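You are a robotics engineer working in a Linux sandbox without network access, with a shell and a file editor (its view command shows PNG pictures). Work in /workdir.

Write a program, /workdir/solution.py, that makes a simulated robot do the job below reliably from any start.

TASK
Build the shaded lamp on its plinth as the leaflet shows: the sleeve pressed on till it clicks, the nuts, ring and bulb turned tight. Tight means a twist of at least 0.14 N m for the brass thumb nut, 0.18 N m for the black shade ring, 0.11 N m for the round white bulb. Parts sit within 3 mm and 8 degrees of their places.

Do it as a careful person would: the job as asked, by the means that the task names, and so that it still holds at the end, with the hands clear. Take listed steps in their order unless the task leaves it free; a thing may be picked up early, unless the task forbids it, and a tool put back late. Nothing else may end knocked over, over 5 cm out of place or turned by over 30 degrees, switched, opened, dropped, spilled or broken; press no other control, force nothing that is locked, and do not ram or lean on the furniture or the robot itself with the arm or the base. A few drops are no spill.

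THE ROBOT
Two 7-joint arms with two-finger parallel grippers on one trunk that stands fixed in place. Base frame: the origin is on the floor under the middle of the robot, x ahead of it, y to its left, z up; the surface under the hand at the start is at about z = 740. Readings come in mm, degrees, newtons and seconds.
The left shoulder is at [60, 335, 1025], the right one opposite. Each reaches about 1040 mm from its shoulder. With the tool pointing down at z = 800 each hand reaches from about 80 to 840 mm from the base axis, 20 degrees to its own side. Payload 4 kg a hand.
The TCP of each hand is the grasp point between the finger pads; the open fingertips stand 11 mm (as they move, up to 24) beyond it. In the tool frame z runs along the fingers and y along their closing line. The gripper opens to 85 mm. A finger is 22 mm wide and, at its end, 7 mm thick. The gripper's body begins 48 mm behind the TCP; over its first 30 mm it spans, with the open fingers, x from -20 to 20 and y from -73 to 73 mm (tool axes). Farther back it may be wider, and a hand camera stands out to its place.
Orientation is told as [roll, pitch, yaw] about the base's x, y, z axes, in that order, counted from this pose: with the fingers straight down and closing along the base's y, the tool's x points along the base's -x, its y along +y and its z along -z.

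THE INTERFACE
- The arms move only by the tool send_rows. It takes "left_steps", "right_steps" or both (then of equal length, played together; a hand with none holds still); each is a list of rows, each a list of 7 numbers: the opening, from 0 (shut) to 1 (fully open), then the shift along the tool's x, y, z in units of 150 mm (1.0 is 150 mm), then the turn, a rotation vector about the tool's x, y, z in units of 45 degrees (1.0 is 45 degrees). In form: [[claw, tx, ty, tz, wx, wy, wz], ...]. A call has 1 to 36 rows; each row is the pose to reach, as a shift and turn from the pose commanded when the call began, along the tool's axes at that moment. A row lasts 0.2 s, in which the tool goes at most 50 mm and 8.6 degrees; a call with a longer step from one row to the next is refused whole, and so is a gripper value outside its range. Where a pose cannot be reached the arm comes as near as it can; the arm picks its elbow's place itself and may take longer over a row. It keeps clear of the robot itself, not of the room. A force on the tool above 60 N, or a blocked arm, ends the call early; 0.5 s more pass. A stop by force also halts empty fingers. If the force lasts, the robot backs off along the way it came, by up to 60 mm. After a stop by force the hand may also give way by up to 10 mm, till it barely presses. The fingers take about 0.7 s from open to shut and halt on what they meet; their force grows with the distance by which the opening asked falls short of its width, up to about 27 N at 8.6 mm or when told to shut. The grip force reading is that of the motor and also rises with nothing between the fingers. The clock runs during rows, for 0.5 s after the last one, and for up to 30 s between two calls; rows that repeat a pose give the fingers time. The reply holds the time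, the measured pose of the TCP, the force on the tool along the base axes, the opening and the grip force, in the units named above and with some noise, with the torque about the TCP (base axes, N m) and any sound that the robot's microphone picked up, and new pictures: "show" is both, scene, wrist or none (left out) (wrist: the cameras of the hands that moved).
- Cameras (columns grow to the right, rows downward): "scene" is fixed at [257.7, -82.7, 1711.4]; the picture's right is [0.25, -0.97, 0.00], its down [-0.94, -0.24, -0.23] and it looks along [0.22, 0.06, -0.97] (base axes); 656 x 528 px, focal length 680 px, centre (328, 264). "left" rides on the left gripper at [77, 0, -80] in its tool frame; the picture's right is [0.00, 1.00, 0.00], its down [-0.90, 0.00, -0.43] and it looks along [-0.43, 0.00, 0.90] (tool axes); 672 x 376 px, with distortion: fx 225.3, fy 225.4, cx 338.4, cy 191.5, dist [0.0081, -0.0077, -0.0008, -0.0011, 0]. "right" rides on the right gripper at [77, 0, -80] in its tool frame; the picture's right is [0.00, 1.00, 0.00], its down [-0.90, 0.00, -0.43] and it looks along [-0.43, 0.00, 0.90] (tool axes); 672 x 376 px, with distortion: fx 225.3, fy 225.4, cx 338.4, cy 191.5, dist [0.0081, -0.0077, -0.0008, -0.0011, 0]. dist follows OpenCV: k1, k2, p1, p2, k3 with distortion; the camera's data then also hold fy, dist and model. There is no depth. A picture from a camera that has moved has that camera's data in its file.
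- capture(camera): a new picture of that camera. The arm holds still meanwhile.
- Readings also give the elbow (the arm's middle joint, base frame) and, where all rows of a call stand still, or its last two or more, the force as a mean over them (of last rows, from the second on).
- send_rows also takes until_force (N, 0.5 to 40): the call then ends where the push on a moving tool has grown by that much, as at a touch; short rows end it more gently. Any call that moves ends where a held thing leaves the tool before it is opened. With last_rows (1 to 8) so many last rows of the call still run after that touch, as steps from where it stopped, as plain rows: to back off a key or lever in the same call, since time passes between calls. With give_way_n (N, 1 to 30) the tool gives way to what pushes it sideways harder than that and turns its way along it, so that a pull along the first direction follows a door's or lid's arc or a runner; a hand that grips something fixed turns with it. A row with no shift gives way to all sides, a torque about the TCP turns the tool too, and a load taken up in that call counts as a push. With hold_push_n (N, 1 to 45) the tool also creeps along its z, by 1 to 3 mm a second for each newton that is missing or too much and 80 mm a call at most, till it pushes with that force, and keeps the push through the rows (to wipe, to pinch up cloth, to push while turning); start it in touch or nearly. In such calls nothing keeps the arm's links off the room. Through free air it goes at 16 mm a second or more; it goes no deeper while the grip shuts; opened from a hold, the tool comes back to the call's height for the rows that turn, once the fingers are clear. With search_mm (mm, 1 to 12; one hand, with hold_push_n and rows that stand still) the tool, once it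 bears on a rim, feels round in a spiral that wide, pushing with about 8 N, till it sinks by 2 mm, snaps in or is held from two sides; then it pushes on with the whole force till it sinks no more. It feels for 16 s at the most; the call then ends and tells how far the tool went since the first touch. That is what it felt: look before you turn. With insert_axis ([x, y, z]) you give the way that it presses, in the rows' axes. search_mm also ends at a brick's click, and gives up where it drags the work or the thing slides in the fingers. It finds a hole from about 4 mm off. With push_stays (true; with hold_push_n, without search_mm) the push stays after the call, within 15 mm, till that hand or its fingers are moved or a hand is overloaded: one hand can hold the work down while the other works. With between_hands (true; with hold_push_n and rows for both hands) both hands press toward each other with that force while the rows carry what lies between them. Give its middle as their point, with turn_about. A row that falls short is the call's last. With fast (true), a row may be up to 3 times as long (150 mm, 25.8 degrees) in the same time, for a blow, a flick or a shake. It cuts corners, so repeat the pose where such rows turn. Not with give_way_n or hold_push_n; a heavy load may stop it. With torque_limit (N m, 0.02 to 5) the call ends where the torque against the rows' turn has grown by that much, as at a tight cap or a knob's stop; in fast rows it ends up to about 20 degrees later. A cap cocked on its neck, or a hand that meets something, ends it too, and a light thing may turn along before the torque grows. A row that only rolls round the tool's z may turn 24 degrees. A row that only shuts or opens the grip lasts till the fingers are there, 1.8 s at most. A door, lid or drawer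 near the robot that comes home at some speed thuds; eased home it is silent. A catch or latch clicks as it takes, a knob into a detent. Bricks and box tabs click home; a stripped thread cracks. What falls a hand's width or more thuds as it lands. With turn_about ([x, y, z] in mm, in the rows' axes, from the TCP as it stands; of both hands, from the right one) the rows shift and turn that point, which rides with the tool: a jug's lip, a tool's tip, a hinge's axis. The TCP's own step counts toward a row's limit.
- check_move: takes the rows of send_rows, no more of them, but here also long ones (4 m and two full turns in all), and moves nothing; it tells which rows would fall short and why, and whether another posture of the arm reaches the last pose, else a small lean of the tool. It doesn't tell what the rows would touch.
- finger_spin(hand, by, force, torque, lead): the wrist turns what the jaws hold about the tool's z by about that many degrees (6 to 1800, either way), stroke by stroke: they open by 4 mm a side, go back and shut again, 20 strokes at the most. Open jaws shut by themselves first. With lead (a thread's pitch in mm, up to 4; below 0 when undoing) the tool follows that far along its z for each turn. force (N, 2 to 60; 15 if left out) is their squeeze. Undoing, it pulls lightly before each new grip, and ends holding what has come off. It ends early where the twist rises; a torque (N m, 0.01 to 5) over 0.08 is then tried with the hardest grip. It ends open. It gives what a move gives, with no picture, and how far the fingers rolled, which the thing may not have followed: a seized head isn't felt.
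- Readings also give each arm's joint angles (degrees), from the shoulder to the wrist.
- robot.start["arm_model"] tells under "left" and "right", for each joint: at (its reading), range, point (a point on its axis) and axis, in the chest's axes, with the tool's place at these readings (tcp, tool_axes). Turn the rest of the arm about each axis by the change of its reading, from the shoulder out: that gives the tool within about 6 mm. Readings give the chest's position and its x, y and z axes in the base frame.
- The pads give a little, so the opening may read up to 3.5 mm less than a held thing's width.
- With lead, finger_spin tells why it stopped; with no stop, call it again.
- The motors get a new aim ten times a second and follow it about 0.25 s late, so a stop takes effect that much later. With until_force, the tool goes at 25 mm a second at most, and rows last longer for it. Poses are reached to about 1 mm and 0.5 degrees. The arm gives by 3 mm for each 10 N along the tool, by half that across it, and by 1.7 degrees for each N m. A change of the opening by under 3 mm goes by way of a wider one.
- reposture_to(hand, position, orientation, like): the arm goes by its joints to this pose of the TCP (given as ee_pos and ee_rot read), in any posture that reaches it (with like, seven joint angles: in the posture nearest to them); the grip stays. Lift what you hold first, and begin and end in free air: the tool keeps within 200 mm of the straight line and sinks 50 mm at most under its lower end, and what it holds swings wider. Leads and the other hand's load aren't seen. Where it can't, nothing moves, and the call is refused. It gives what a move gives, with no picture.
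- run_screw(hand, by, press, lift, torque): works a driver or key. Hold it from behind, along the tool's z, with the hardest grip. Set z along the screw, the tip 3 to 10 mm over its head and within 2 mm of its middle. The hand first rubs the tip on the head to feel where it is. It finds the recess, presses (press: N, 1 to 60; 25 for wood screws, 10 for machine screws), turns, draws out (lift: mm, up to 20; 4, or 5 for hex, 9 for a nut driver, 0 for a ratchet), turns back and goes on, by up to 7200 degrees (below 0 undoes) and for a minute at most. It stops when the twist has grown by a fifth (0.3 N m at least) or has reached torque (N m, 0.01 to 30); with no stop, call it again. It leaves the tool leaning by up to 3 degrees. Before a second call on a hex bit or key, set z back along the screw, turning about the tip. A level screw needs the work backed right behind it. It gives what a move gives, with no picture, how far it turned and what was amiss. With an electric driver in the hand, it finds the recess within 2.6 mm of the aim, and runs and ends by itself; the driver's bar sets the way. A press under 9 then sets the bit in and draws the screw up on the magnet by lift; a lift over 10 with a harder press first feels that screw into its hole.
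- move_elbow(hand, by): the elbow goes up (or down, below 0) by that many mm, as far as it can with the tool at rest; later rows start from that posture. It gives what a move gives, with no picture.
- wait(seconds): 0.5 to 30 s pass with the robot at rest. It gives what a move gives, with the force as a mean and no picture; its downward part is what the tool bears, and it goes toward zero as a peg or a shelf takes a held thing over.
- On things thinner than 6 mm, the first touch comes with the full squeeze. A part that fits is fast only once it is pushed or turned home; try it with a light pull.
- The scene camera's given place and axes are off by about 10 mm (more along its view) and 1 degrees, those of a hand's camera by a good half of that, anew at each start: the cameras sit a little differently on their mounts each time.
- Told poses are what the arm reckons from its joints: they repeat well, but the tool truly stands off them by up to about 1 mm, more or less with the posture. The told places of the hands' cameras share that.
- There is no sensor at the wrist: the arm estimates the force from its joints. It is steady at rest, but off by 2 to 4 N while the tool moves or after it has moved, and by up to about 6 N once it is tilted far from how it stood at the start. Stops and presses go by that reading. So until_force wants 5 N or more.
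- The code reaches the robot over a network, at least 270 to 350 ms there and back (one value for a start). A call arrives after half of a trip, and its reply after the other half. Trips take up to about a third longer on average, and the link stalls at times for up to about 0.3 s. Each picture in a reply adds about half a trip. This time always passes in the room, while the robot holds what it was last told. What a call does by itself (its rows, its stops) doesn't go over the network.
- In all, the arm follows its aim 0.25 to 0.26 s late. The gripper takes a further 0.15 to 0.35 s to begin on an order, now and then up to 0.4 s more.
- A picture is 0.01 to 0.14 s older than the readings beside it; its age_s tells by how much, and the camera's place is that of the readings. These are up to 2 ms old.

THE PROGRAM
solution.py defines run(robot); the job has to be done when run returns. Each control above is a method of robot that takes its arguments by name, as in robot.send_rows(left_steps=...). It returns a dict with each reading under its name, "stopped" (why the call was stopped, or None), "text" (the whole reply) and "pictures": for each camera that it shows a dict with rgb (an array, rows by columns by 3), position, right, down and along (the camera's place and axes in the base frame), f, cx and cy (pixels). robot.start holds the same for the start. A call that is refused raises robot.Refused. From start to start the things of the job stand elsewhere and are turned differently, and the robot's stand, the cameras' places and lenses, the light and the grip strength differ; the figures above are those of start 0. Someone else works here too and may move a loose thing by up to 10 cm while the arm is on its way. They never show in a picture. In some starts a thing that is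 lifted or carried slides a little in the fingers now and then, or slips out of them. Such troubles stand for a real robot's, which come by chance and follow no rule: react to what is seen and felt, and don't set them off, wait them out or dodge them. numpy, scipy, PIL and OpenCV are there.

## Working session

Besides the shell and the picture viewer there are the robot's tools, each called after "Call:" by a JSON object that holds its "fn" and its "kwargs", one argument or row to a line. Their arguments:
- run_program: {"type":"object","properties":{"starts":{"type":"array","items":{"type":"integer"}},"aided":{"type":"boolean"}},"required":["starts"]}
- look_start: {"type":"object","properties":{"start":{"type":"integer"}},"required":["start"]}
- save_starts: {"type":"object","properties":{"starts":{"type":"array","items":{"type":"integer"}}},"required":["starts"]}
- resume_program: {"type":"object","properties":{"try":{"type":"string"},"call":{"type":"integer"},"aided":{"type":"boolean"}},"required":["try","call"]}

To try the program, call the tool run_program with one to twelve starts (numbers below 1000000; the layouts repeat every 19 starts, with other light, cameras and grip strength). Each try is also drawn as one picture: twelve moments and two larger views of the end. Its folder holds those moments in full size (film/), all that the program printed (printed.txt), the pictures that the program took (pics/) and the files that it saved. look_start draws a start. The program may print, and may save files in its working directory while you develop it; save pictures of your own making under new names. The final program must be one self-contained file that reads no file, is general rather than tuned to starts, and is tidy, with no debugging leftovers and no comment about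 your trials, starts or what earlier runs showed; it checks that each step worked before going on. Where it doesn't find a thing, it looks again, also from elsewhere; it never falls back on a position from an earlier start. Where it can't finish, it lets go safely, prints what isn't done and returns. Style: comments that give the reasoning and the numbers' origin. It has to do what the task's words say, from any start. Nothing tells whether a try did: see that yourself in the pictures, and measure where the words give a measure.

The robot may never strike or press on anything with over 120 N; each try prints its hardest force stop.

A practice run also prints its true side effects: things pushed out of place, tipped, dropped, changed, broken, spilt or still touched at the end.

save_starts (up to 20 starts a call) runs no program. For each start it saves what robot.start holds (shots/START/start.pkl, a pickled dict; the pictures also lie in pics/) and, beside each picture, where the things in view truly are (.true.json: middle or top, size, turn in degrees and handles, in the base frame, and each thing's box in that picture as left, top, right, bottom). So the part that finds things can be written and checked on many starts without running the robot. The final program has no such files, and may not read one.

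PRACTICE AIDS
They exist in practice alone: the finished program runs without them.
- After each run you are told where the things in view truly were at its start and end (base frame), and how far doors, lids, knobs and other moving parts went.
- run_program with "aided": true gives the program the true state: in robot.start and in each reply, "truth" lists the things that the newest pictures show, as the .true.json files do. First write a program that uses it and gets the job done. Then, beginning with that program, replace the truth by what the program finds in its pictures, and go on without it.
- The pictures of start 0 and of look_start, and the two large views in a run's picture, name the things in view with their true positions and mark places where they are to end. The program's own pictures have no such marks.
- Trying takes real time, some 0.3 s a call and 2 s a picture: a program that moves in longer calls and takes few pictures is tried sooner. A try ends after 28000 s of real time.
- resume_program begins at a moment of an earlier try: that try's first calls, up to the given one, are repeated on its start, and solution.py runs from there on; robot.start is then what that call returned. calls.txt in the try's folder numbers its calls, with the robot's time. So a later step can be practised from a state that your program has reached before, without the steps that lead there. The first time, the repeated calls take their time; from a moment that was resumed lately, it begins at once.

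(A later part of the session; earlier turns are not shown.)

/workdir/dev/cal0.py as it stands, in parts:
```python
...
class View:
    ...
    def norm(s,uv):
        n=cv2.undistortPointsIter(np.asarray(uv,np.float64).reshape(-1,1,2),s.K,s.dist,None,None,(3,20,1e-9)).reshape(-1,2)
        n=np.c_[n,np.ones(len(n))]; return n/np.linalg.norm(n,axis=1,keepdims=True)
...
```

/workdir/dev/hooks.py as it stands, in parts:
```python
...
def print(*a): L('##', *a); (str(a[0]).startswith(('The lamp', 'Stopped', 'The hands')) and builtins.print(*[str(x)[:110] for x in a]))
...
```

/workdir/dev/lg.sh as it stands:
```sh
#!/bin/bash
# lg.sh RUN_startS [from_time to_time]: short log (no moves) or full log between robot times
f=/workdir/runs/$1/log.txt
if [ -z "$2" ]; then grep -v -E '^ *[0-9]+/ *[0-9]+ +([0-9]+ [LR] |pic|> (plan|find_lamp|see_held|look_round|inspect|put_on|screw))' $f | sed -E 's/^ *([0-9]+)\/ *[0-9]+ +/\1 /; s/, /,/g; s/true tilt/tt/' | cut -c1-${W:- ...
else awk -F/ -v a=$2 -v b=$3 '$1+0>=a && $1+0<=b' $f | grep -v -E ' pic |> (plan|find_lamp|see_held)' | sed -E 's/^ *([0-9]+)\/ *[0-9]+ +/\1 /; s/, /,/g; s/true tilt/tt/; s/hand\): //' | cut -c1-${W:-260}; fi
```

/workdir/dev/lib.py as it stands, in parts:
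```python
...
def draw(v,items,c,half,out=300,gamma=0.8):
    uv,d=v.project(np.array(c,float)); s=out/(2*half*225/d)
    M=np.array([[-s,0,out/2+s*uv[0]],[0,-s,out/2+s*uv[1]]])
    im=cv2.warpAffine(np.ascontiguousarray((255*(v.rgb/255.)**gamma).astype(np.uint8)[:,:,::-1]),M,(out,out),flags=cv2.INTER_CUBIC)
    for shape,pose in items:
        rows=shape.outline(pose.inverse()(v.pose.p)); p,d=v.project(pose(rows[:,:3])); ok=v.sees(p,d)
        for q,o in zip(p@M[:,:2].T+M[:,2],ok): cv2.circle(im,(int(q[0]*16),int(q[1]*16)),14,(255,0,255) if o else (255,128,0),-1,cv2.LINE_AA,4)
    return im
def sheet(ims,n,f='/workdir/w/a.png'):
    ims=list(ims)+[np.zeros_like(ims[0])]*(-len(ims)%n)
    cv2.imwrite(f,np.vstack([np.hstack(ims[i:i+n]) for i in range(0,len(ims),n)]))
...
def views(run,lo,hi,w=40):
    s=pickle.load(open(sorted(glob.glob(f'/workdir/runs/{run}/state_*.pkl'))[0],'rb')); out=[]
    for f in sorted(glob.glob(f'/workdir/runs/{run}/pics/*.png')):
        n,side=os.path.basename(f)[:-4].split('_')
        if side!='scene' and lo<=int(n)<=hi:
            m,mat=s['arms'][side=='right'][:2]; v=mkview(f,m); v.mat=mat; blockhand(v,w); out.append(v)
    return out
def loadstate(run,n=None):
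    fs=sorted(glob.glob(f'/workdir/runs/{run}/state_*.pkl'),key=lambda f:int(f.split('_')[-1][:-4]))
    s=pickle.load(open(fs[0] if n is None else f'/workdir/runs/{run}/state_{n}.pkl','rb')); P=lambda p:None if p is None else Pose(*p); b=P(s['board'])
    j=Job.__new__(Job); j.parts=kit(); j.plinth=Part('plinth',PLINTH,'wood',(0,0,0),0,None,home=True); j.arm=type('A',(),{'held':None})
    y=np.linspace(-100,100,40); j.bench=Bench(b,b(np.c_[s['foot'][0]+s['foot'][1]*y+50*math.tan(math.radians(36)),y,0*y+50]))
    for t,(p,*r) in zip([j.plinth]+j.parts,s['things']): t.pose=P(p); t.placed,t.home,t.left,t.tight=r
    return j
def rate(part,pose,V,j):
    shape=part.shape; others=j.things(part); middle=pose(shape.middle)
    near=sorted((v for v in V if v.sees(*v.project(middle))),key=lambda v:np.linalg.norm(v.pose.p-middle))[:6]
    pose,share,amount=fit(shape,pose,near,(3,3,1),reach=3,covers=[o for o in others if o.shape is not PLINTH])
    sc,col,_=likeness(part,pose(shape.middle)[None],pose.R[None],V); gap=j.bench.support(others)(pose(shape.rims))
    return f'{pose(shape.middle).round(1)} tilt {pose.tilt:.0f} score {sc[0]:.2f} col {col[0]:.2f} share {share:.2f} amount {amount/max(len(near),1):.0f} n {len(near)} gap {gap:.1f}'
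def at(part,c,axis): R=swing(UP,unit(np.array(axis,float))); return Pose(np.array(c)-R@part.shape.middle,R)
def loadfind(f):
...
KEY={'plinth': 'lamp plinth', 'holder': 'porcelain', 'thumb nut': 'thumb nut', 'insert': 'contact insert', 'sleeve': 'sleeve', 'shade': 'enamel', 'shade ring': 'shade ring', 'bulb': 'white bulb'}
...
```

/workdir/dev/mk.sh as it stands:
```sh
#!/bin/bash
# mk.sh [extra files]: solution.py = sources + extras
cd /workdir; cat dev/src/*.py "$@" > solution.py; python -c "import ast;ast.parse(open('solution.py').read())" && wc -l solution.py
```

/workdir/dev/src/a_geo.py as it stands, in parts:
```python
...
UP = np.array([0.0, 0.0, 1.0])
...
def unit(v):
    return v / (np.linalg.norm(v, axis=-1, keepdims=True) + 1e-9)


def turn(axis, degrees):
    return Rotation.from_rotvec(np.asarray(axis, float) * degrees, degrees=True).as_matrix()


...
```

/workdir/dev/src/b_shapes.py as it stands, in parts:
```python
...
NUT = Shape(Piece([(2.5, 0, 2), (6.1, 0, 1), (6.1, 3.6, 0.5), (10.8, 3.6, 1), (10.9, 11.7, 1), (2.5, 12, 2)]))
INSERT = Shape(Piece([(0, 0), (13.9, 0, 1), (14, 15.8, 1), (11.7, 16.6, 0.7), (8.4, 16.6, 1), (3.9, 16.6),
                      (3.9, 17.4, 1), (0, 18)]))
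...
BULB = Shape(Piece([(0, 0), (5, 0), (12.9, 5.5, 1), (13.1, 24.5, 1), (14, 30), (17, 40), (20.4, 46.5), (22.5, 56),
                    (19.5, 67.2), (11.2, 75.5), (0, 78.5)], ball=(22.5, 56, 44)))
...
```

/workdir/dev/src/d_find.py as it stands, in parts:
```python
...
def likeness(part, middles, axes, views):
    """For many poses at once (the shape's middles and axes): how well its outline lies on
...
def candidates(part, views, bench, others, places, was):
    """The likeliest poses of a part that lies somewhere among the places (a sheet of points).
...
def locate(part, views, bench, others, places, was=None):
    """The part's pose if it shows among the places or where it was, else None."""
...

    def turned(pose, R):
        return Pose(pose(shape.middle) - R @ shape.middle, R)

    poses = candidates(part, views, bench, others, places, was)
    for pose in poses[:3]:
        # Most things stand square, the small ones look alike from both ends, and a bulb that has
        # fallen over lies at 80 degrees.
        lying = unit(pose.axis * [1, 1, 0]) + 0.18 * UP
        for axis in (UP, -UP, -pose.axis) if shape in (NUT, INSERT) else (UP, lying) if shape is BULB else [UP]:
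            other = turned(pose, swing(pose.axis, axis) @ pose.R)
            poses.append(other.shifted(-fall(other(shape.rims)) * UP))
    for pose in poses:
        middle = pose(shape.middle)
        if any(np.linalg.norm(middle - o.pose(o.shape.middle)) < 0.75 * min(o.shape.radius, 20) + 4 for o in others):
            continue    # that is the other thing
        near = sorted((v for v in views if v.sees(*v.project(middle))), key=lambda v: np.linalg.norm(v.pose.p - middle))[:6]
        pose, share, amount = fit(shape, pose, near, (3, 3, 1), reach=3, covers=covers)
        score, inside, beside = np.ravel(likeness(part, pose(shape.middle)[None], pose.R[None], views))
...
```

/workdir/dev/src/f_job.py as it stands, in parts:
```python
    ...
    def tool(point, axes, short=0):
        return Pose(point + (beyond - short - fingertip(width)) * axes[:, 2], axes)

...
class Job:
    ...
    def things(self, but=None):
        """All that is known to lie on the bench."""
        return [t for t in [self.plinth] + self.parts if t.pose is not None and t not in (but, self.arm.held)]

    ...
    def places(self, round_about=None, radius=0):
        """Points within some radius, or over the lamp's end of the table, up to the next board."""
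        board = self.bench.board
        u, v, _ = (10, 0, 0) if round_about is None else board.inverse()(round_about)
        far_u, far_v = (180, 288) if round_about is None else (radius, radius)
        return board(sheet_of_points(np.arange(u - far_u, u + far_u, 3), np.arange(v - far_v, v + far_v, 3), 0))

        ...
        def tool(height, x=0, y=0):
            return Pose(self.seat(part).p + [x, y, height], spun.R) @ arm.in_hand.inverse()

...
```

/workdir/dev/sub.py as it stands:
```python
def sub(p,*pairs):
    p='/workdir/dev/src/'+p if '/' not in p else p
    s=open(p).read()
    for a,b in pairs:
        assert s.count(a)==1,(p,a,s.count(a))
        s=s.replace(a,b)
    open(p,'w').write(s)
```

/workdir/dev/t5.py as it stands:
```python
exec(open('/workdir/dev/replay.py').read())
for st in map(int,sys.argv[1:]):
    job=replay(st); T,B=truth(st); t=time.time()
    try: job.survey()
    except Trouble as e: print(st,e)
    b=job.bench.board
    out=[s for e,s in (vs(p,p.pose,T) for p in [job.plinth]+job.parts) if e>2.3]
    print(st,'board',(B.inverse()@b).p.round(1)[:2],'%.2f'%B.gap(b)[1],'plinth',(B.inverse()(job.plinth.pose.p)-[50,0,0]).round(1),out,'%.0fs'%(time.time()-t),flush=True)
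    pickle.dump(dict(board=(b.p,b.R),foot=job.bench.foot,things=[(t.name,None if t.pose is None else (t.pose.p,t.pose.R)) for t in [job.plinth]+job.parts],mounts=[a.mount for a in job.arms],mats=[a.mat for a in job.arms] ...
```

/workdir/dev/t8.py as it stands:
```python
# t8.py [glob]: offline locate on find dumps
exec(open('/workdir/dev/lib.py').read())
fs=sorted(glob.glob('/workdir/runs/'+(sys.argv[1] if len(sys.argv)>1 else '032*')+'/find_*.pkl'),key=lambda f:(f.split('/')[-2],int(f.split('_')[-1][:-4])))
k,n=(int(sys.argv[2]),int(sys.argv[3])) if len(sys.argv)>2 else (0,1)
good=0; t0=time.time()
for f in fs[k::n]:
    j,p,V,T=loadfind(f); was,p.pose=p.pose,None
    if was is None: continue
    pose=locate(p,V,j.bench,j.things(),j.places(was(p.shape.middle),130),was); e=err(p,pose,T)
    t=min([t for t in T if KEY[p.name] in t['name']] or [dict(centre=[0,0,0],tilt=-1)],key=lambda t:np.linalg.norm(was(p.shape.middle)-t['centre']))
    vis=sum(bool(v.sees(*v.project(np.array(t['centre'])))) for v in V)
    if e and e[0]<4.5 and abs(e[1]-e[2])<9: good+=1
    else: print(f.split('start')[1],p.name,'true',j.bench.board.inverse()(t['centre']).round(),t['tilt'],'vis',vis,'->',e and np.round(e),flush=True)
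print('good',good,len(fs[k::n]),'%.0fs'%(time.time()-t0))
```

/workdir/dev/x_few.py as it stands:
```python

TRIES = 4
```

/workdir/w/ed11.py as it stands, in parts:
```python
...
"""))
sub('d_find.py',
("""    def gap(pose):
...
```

View /workdir/w/a.png

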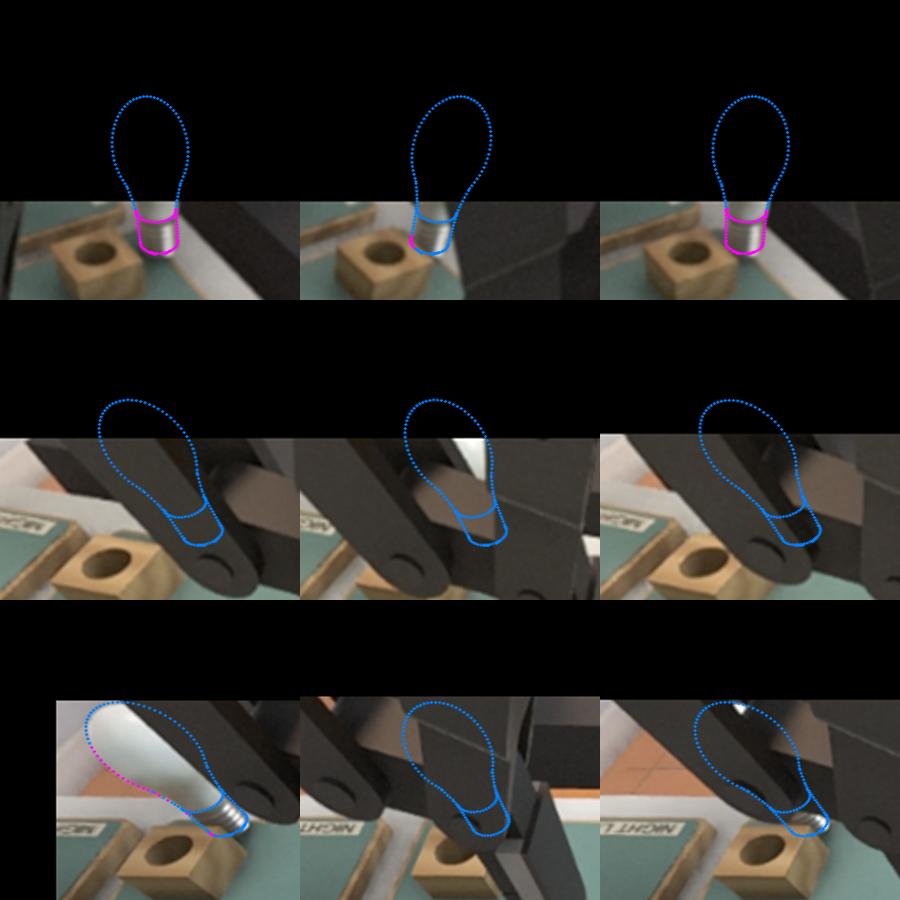

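```bash
cd /workdir && cat > w/q11.py <<'E'
exec(open('/workdir/dev/lib.py').read())
ims=[]
for run in sorted(os.path.basename(d) for d in glob.glob('/workdir/runs/03[13]_start*')):
    ns=[int(l.split()[-1]) for l in open(f'/workdir/runs/{run}/log.txt') if '=== mount bulb' in l]
    if not ns: continue
    n=ns[0]; j=loadstate(run,n); p=j.parts[-1]; was,p.pose=p.pose,None
    if was is None: continue
    V=[v for v in views(run,n-12,n+40,62) if np.linalg.norm(v.tool.p-was(BULB.middle)-65*UP)<75][:3]
    if len(V)<3: continue
    for w in (was,None):
        pose=locate(p,V,j.bench,j.things(),j.places(was(p.shape.middle),130),w)
        print(run,len(V),was(p.shape.middle).round(1),pose and rate(p,pose,V,j))
    if run[-3:] in ('153','169'): ims+=[draw(v,[(BULB,pose or was)],was(BULB.middle),70,300) for v in V]
sheet(ims,3)
E
python w/q11.py
```

```text
Traceback (most recent call last):
  File "/workdir/w/q11.py", line 14, in <module>
    sheet(ims,3)
    ~~~~~^^^^^^^
  File "<string>", line 26, in sheet
IndexError: list index out of range
```

```bash
cd /workdir && cat > w/q.py <<'E'
exec(open('/workdir/dev/lib.py').read())
run='033_start170'; j=loadstate(run,429); was=j.parts[-1].pose
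for v in views(run,380,470,62): print(os.path.basename(v.file), v.tool.p.round())
E
python w/q.py; W=120 dev/lg.sh 033_start170 868 882
```

```text
380_left.png [ 447. -145.  835.]
382_left.png [ 401. -268.  818.]
384_left.png [ 424. -206.  818.]
393_left.png [ 428. -155.  874.]
395_left.png [361. -89. 874.]
397_left.png [ 417. -122.  874.]
405_left.png [ 420. -124.  881.]
407_left.png [532. -59. 882.]
409_left.png [476. -92. 882.]
413_left.png [389. -36. 834.]
415_left.png [ 356. -161.  834.]
417_left.png [373. -99. 834.]
423_left.png [ 474. -156.  872.]
425_left.png [478. -26. 872.]
428_left.png [477. -90. 873.]
434_left.png [477. -25. 874.]
436_left.png [ 477. -155.  875.]
438_left.png [477. -91. 874.]
442_left.png [477. -91. 840.]
444_left.png [477. -91. 841.]
868 426 L 4  [532.5,-122.5,874.0] [0.3,0.1,59.9] F [-0.3,2.0,0.0] Tz 0.02 w 63.6 0.2 j [78,69]  
870 428 L 2  [475.8,-89.9,874.2] [-0.1,0.0,60.0] F [1.5,-0.1,1.0] Tz -0.07 w 63.6 0.0 j [66,65]  
870 < find_lamp sleeve moved [-1.0,-0.8,0.0] 0.00deg share 0.39 n 482 [475.5,-90.9,807.9] tilt 0 | err [-0.5,-0.9,-0.1] 
870 < inspect left 0.3 shares [0.6,0.6,0.34] [475.5,-90.9,813.3] tilt 0 | err [-0.5,-0.9,0.3] tt 0
870 ## The shade ring is on.
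870 === mount bulb at call 429
870 > pick_up bulb
870 < plan left final True lean 0 grasp [0.0,0.0,66.2] open 62 picktilt 0 posture [-42.3,78.1,693.3] -> [475.5,-90.9,798
873 431 L 1  [476.1,-90.3,874.2] [0.1,0.1,59.9] F [0.3,-0.3,1.3] Tz -0.01 w 62.7 0.0 j [67,65]  
875 432 L 8  [337.6,-314.9,899.0] [0.0,0.0,59.9] F [-0.1,1.6,2.3] Tz 0.05 w 62.7 0.2 j [94,51]  
878 434 L 3  [259.0,-269.2,874.6] [-0.1,0.1,59.9] F [0.5,0.1,1.3] Tz -0.04 w 62.7 0.0 j [73,40]  
880 436 L 2  [315.3,-301.3,873.7] [0.2,0.1,59.9] F [0.0,0.4,1.1] Tz -0.01 w 62.7 0.1 j [83,47]  
880 locate bulb (87,87) [314.6,-301.2,791.9] tilt 0 | err [0.6,-0.2,0.9] tt 0 0.7s
880 < plan left final True lean 0 grasp [0.0,0.0,66.2] open 62 picktilt 0 posture [-42.3,78.1,693.2] -> [475.5,-90.9,798
882 439 L 1  [315.3,-301.4,874.0] [0.0,0.1,59.9] F [-0.2,-0.4,1.6] Tz -0.02 w 62.7 0.1 j [83,47]  
```

```bash
cd /workdir && cat > w/q11.py <<'E'
exec(open('/workdir/dev/lib.py').read())
ims=[]
for run in sorted(os.path.basename(d) for d in glob.glob('/workdir/runs/03[13]_start*')):
    ns=[int(l.split()[-1]) for l in open(f'/workdir/runs/{run}/log.txt') if '=== mount bulb' in l]
    if not ns: continue
    n=ns[0]; j=loadstate(run,n); p=j.parts[-1]; was,p.pose=p.pose,None
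    if was is None: continue
    V=[v for v in views(run,n,n+140,62) if np.linalg.norm(v.tool.p-was(BULB.middle)-65*UP)<75][:3]
    if len(V)<3: continue
    for w in (was,None):
        pose=locate(p,V,j.bench,j.things(),j.places(was(p.shape.middle),130),w)
        print(run,len(V),was(p.shape.middle).round(1),pose and rate(p,pose,V,j))
    if run[-3:] in ('153','169'): ims+=[draw(v,[(BULB,pose or was)],was(BULB.middle),70,300) for v in V]
sheet(ims,3)
E
python w/q11.py
```

```text
031_start114 3 [ 461.5 -290.6  808.8] [ 461.3 -290.6  808.9] tilt 1 score 1.01 col 0.90 share 0.65 amount 112 n 3 gap 0.8
031_start114 3 [ 461.5 -290.6  808.8] [ 461.3 -290.6  808.9] tilt 1 score 1.01 col 0.90 share 0.64 amount 112 n 3 gap 0.8
031_start116 3 [ 306.7 -305.7  808.7] [ 306.3 -305.4  808.7] tilt 1 score 1.11 col 0.81 share 0.78 amount 81 n 3 gap 0.7
031_start116 3 [ 306.7 -305.7  808.7] [ 306.3 -305.4  808.7] tilt 1 score 1.11 col 0.81 share 0.78 amount 81 n 3 gap 0.7
031_start117 3 [382.6 103.  808.1] [383.9 102.7 808.9] tilt 0 score 0.72 col 0.74 share 0.56 amount 115 n 3 gap 0.9
031_start117 3 [382.6 103.  808.1] [383.9 102.7 808.9] tilt 0 score 0.72 col 0.74 share 0.56 amount 115 n 3 gap 0.9
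031_start130 3 [ 407.3 -204.5  808.4] [ 407.5 -204.2  808.8] tilt 2 score 0.85 col 0.83 share 0.58 amount 102 n 3 gap 0.7
031_start130 3 [ 407.3 -204.5  808.4] [ 407.5 -204.2  808.8] tilt 2 score 0.85 col 0.83 share 0.58 amount 102 n 3 gap 0.7
033_start153 3 [ 255.  -270.2  809.8] [ 254.9 -270.8  808.6] tilt 0 score 0.88 col 0.82 share 0.65 amount 108 n 3 gap 0.6
033_start153 3 [ 255.  -270.2  809.8] [ 255.  -270.8  808.6] tilt 0 score 0.88 col 0.82 share 0.65 amount 108 n 3 gap 0.6
033_start156 3 [237.  -47.5 796.1] [237.3 -47.6 796.7] tilt 0 score 0.63 col 0.80 share 0.60 amount 105 n 3 gap 0.7
033_start156 3 [237.  -47.5 796.1] [237.3 -47.6 796.7] tilt 0 score 0.63 col 0.80 share 0.60 amount 105 n 3 gap 0.7
033_start159 3 [403.6  30.8 809.3] [403.6  32.2 809.2] tilt 0 score 1.06 col 0.89 share 0.61 amount 110 n 3 gap 1.1
033_start159 3 [403.6  30.8 809.3] [403.6  32.2 809.1] tilt 0 score 1.06 col 0.89 share 0.61 amount 110 n 3 gap 1.1
033_start161 3 [ 457.  -205.5  809. ] [ 457.5 -205.4  808.6] tilt 0 score 0.77 col 0.69 share 0.61 amount 111 n 3 gap 0.6
033_start161 3 [ 457.  -205.5  809. ] [ 457.5 -205.4  808.6] tilt 0 score 0.77 col 0.69 share 0.61 amount 111 n 3 gap 0.6
033_start163 3 [293.4 -62.7 808.3] [293.3 -62.7 808.2] tilt 0 score 0.79 col 0.83 share 0.64 amount 109 n 3 gap 0.2
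033_start163 3 [293.4 -62.7 808.3] [293.3 -62.7 808.2] tilt 0 score 0.79 col 0.83 share 0.64 amount 109 n 3 gap 0.2
033_start165 3 [384.   24.7 808.3] [384.4  24.8 808.5] tilt 1 score 0.82 col 0.83 share 0.62 amount 112 n 3 gap 0.4
033_start165 3 [384.   24.7 808.3] [384.4  24.8 808.5] tilt 1 score 0.82 col 0.83 share 0.62 amount 112 n 3 gap 0.4
033_start166 3 [ 459.1 -133.5  808.8] [ 459.  -134.2  808.9] tilt 0 score 0.95 col 0.83 share 0.66 amount 109 n 3 gap 0.9
033_start166 3 [ 459.1 -133.5  808.8] [ 459.  -134.2  808.9] tilt 0 score 0.95 col 0.83 share 0.66 amount 109 n 3 gap 0.9
033_start167 3 [ 275.1 -294.6  808.8] [ 275.6 -294.7  808.9] tilt 0 score 1.11 col 0.81 share 0.79 amount 106 n 3 gap 0.8
033_start167 3 [ 275.1 -294.6  808.8] [ 275.6 -294.7  808.9] tilt 0 score 1.11 col 0.81 share 0.79 amount 106 n 3 gap 0.8
033_start169 3 [ 235.  -253.9  797.8] [ 234.3 -254.1  796.4] tilt 0 score 0.74 col 0.80 share 0.66 amount 112 n 3 gap 0.4
033_start169 3 [ 235.  -253.9  797.8] [ 234.3 -254.1  796.4] tilt 0 score 0.74 col 0.80 share 0.66 amount 113 n 3 gap 0.4
033_start170 3 [ 315.  -301.1  809. ] [ 314.6 -301.2  808.7] tilt 1 score 0.92 col 0.87 share 0.72 amount 98 n 3 gap 0.6
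033_start170 3 [ 315.  -301.1  809. ] [ 314.6 -301.2  808.7] tilt 1 score 0.92 col 0.87 share 0.72 amount 98 n 3 gap 0.6
```

```bash
cd /workdir && cat > w/q12.py <<'E'
exec(open('/workdir/dev/lib.py').read())
for n in (565,590,631):
    j,p,V,T=loadfind(f'/workdir/runs/033_start169/find_{n}.pkl'); was,p.pose=p.pose,None
    t=[t for t in T if KEY[p.name] in t['name']][0]; print(n,t)
    for c in candidates(p,V,j.bench,j.things(),j.places(was(p.shape.middle),130),was)[:4]:
        print('  cand',c(BULB.middle).round(),round(c.tilt),np.ravel(likeness(p,c(BULB.middle)[None],c.R[None],V)).round(2),'->',rate(p,c,V,j))
    best=[]
    for az in range(0,360,10):
        ax=turn(UP,az)@turn([0,1,0],79)@UP; c=at(p,np.array(t['centre'])+16.75*ax,ax); best.append((likeness(p,c(BULB.middle)[None],c.R[None],V)[0][0],az,c))
    s,az,c=max(best,key=lambda b:b[0]); print('  true',az,np.ravel(likeness(p,c(BULB.middle)[None],c.R[None],V)).round(2),rate(p,c,V,j))
E
python w/q12.py
```

```text
565 {'name': 'round white bulb', 'centre': [302.0, -38.0, 771.0], 'size': [45.0, 45.0, 78.0], 'yaw': -97.0, 'tilt': 79, 'foot_top_z': [737.0, 806.0]}
  cand [314. -30. 776.] 95 [0.77 0.78 0.02] -> [315.8 -29.6 775.3] tilt 91 score 0.70 col 0.69 share 0.39 amount 140 n 3 gap 0.8
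  cand [300. -37. 794.] 51 [0.67 0.64 0.03] -> [299.7 -36.8 793.6] tilt 52 score 0.65 col 0.60 share 0.18 amount 79 n 3 gap 0.2
  cand [304. -31. 783.] 66 [0.65 0.75 0.05] -> [304.4 -30.5 782.8] tilt 67 score 0.60 col 0.70 share 0.20 amount 101 n 3 gap -1.1
  cand [315. -30. 776.] 76 [0.59 0.7  0.06] -> [315.9 -29.6 775.2] tilt 80 score 0.59 col 0.69 share 0.28 amount 134 n 3 gap 1.1
  true 30 [0.84 0.81 0.01] [316.3 -29.3 774.7] tilt 81 score 0.84 col 0.81 share 0.51 amount 135 n 3 gap 0.6
590 {'name': 'round white bulb', 'centre': [318.0, -32.0, 771.0], 'size': [45.0, 45.0, 78.0], 'yaw': -100.0, 'tilt': 79, 'foot_top_z': [737.0, 805.0]}
  cand [331. -23. 775.] 78 [0.91 0.75 0.  ] -> [331.3 -23.4 775.5] tilt 77 score 0.88 col 0.71 share 0.53 amount 142 n 1 gap 0.2
  cand [331. -22. 774.] 162 [0.76 0.8  0.15] -> [331.8 -23.2 774.6] tilt 160 score 0.73 col 0.78 share 0.43 amount 141 n 1 gap 0.4
  cand [317. -29. 799.] 40 [0.69 0.6  0.01] -> [317.5 -29.8 798.9] tilt 41 score 0.61 col 0.56 share 0.21 amount 67 n 2 gap 0.3
  cand [328. -23. 805.] 24 [0.68 0.62 0.01] -> [327.2 -24.2 805.3] tilt 20 score 0.62 col 0.63 share 0.19 amount 141 n 1 gap -1.0
  true 40 [0.77 0.62 0.  ] [331.4 -23.4 775.2] tilt 79 score 0.80 col 0.66 share 0.51 amount 142 n 1 gap 1.1
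631 {'name': 'round white bulb', 'centre': [310.0, -49.0, 771.0], 'size': [45.0, 45.0, 78.0], 'yaw': -163.0, 'tilt': 79, 'foot_top_z': [733.0, 810.0]}
  cand [318. -62. 779.] 74 [0.82 0.72 0.  ] -> [318.2 -62.6 776.6] tilt 80 score 0.79 col 0.72 share 0.39 amount 138 n 2 gap 2.4
  cand [317. -64. 773.] 106 [0.78 0.8  0.05] -> [318.2 -64.  774.3] tilt 104 score 0.75 col 0.77 share 0.44 amount 149 n 2 gap 0.5
  cand [313. -54. 787.] 63 [0.71 0.83 0.05] -> [312.3 -53.9 786. ] tilt 61 score 0.59 col 0.66 share 0.21 amount 120 n 2 gap -1.5
  cand [317. -64. 774.] 152 [0.68 0.79 0.15] -> [318.2 -63.7 774.6] tilt 153 score 0.63 col 0.71 share 0.37 amount 118 n 2 gap 0.2
  true 300 [0.85 0.74 0.  ] [318.3 -64.2 774.2] tilt 81 score 0.85 col 0.77 share 0.54 amount 140 n 2 gap 0.2
```

```bash
cd /workdir && python - <<'E'
import sys; sys.path.insert(0,'/workdir/dev')
from sub import sub
sub('d_find.py',
("""        lying = unit(pose.axis * [1, 1, 0]) + 0.18 * UP
        for axis in (UP, -UP, -pose.axis) if shape in (NUT, INSERT) else (UP, lying) if shape is BULB else [UP]:
""","""        lying = [turn(UP, a) @ unit(pose.axis * [1, 1, 0]) + 0.18 * UP for a in (0, 25, -25) if shape is BULB and pose.tilt > 20]
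        for axis in (UP, -UP, -pose.axis) if shape in (NUT, INSERT) else (UP, *lying):
"""))
E
python dev/t8.py '033_start169'; (python dev/t5.py $(seq 114 123) > w/o0.txt 2>&1 & python dev/t5.py $(seq 124 132) > w/o1.txt 2>&1; wait; cat w/o0.txt w/o1.txt | cut -c1-220)
```

```text
169/find_565.pkl bulb true [-73.   2.  31.] 79 vis 3 -> [ 3. 68. 79.]
169/find_590.pkl bulb true [-57.   8.  31.] 79 vis 3 -> None
good 15 17 21s
114 board [-0.6 -0.5] 0.07 plinth [-0.2 -0.1  0.3] [] 35s
115 board [-0.3 -0.4] 0.11 plinth [-0.4 -0.1  0.5] ['holder err [-1.5  1.8  6.3] tilt 0/0'] 34s
116 board [-0.2 -0.9] 0.01 plinth [-0.2 -0.6  0.3] [] 33s
117 board [ 0.4 -0.3] 0.09 plinth [ 0.8  0.2 -0.1] [] 37s
118 board [ 0.2 -0.5] 0.07 plinth [ 0.2 -0.4  0.6] [] 29s
119 board [-0.1 -0.1] 0.13 plinth [ 0.2 -0.  -0. ] ['thumb nut err [ 3.5 -0.2  0.2] tilt 94/90'] 24s
120 board [-0.7 -0.2] 0.17 plinth [-0.7 -0.1  0.2] [] 30s
121 board [-1.1 -0.7] 0.04 plinth [-0.9 -0.3  0.2] [] 32s
122 board [-0.5  0.1] 0.03 plinth [-0.2  0.4  0.2] [] 31s
123 board [-0.  -0.5] 0.03 plinth [ 0.3 -0.4  0.1] [] 31s
124 board [-0.2 -0.6] 0.08 plinth [-0.  -0.6  0.4] [] 35s
125 board [ 0.3 -0.3] 0.02 plinth [ 0.2 -0.3  0.5] ['thumb nut err [ 0.5 -0.2  1.3] tilt 116/53', 'shade ring err [ 2.6 -0.  -3.8] tilt 10/25'] 32s
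126 board [0.3 0.4] 0.07 plinth [0.3 0.8 0.5] [] 33s
127 board [ 0.3 -0.3] 0.16 plinth [ 0.2 -0.3  0.6] ['shade ring err [ 1.7  0.2 -0.9] tilt 18/25'] 32s
128 board [0.4 0.5] 0.05 plinth [0.6 0.5 0.4] [] 31s
129 board [-0.6  0.1] 0.02 plinth [-0.   0.3 -0.6] [] 23s
130 board [-0.1  0.6] 0.03 plinth [0.  0.6 0.2] [] 26s
131 board [ 0.7 -0.2] 0.05 plinth [0.6 0.1 0.8] ['thumb nut err [-2.4 -0.1  0.2] tilt 88/90'] 32s
132 board [-0.1  0.7] 0.14 plinth [-0.1  1.1  0.7] [] 33s
```

```bash
cd /workdir
dev/mk.sh dev/hooks.py dev/x_few.py
```

```text
1741 solution.py
```

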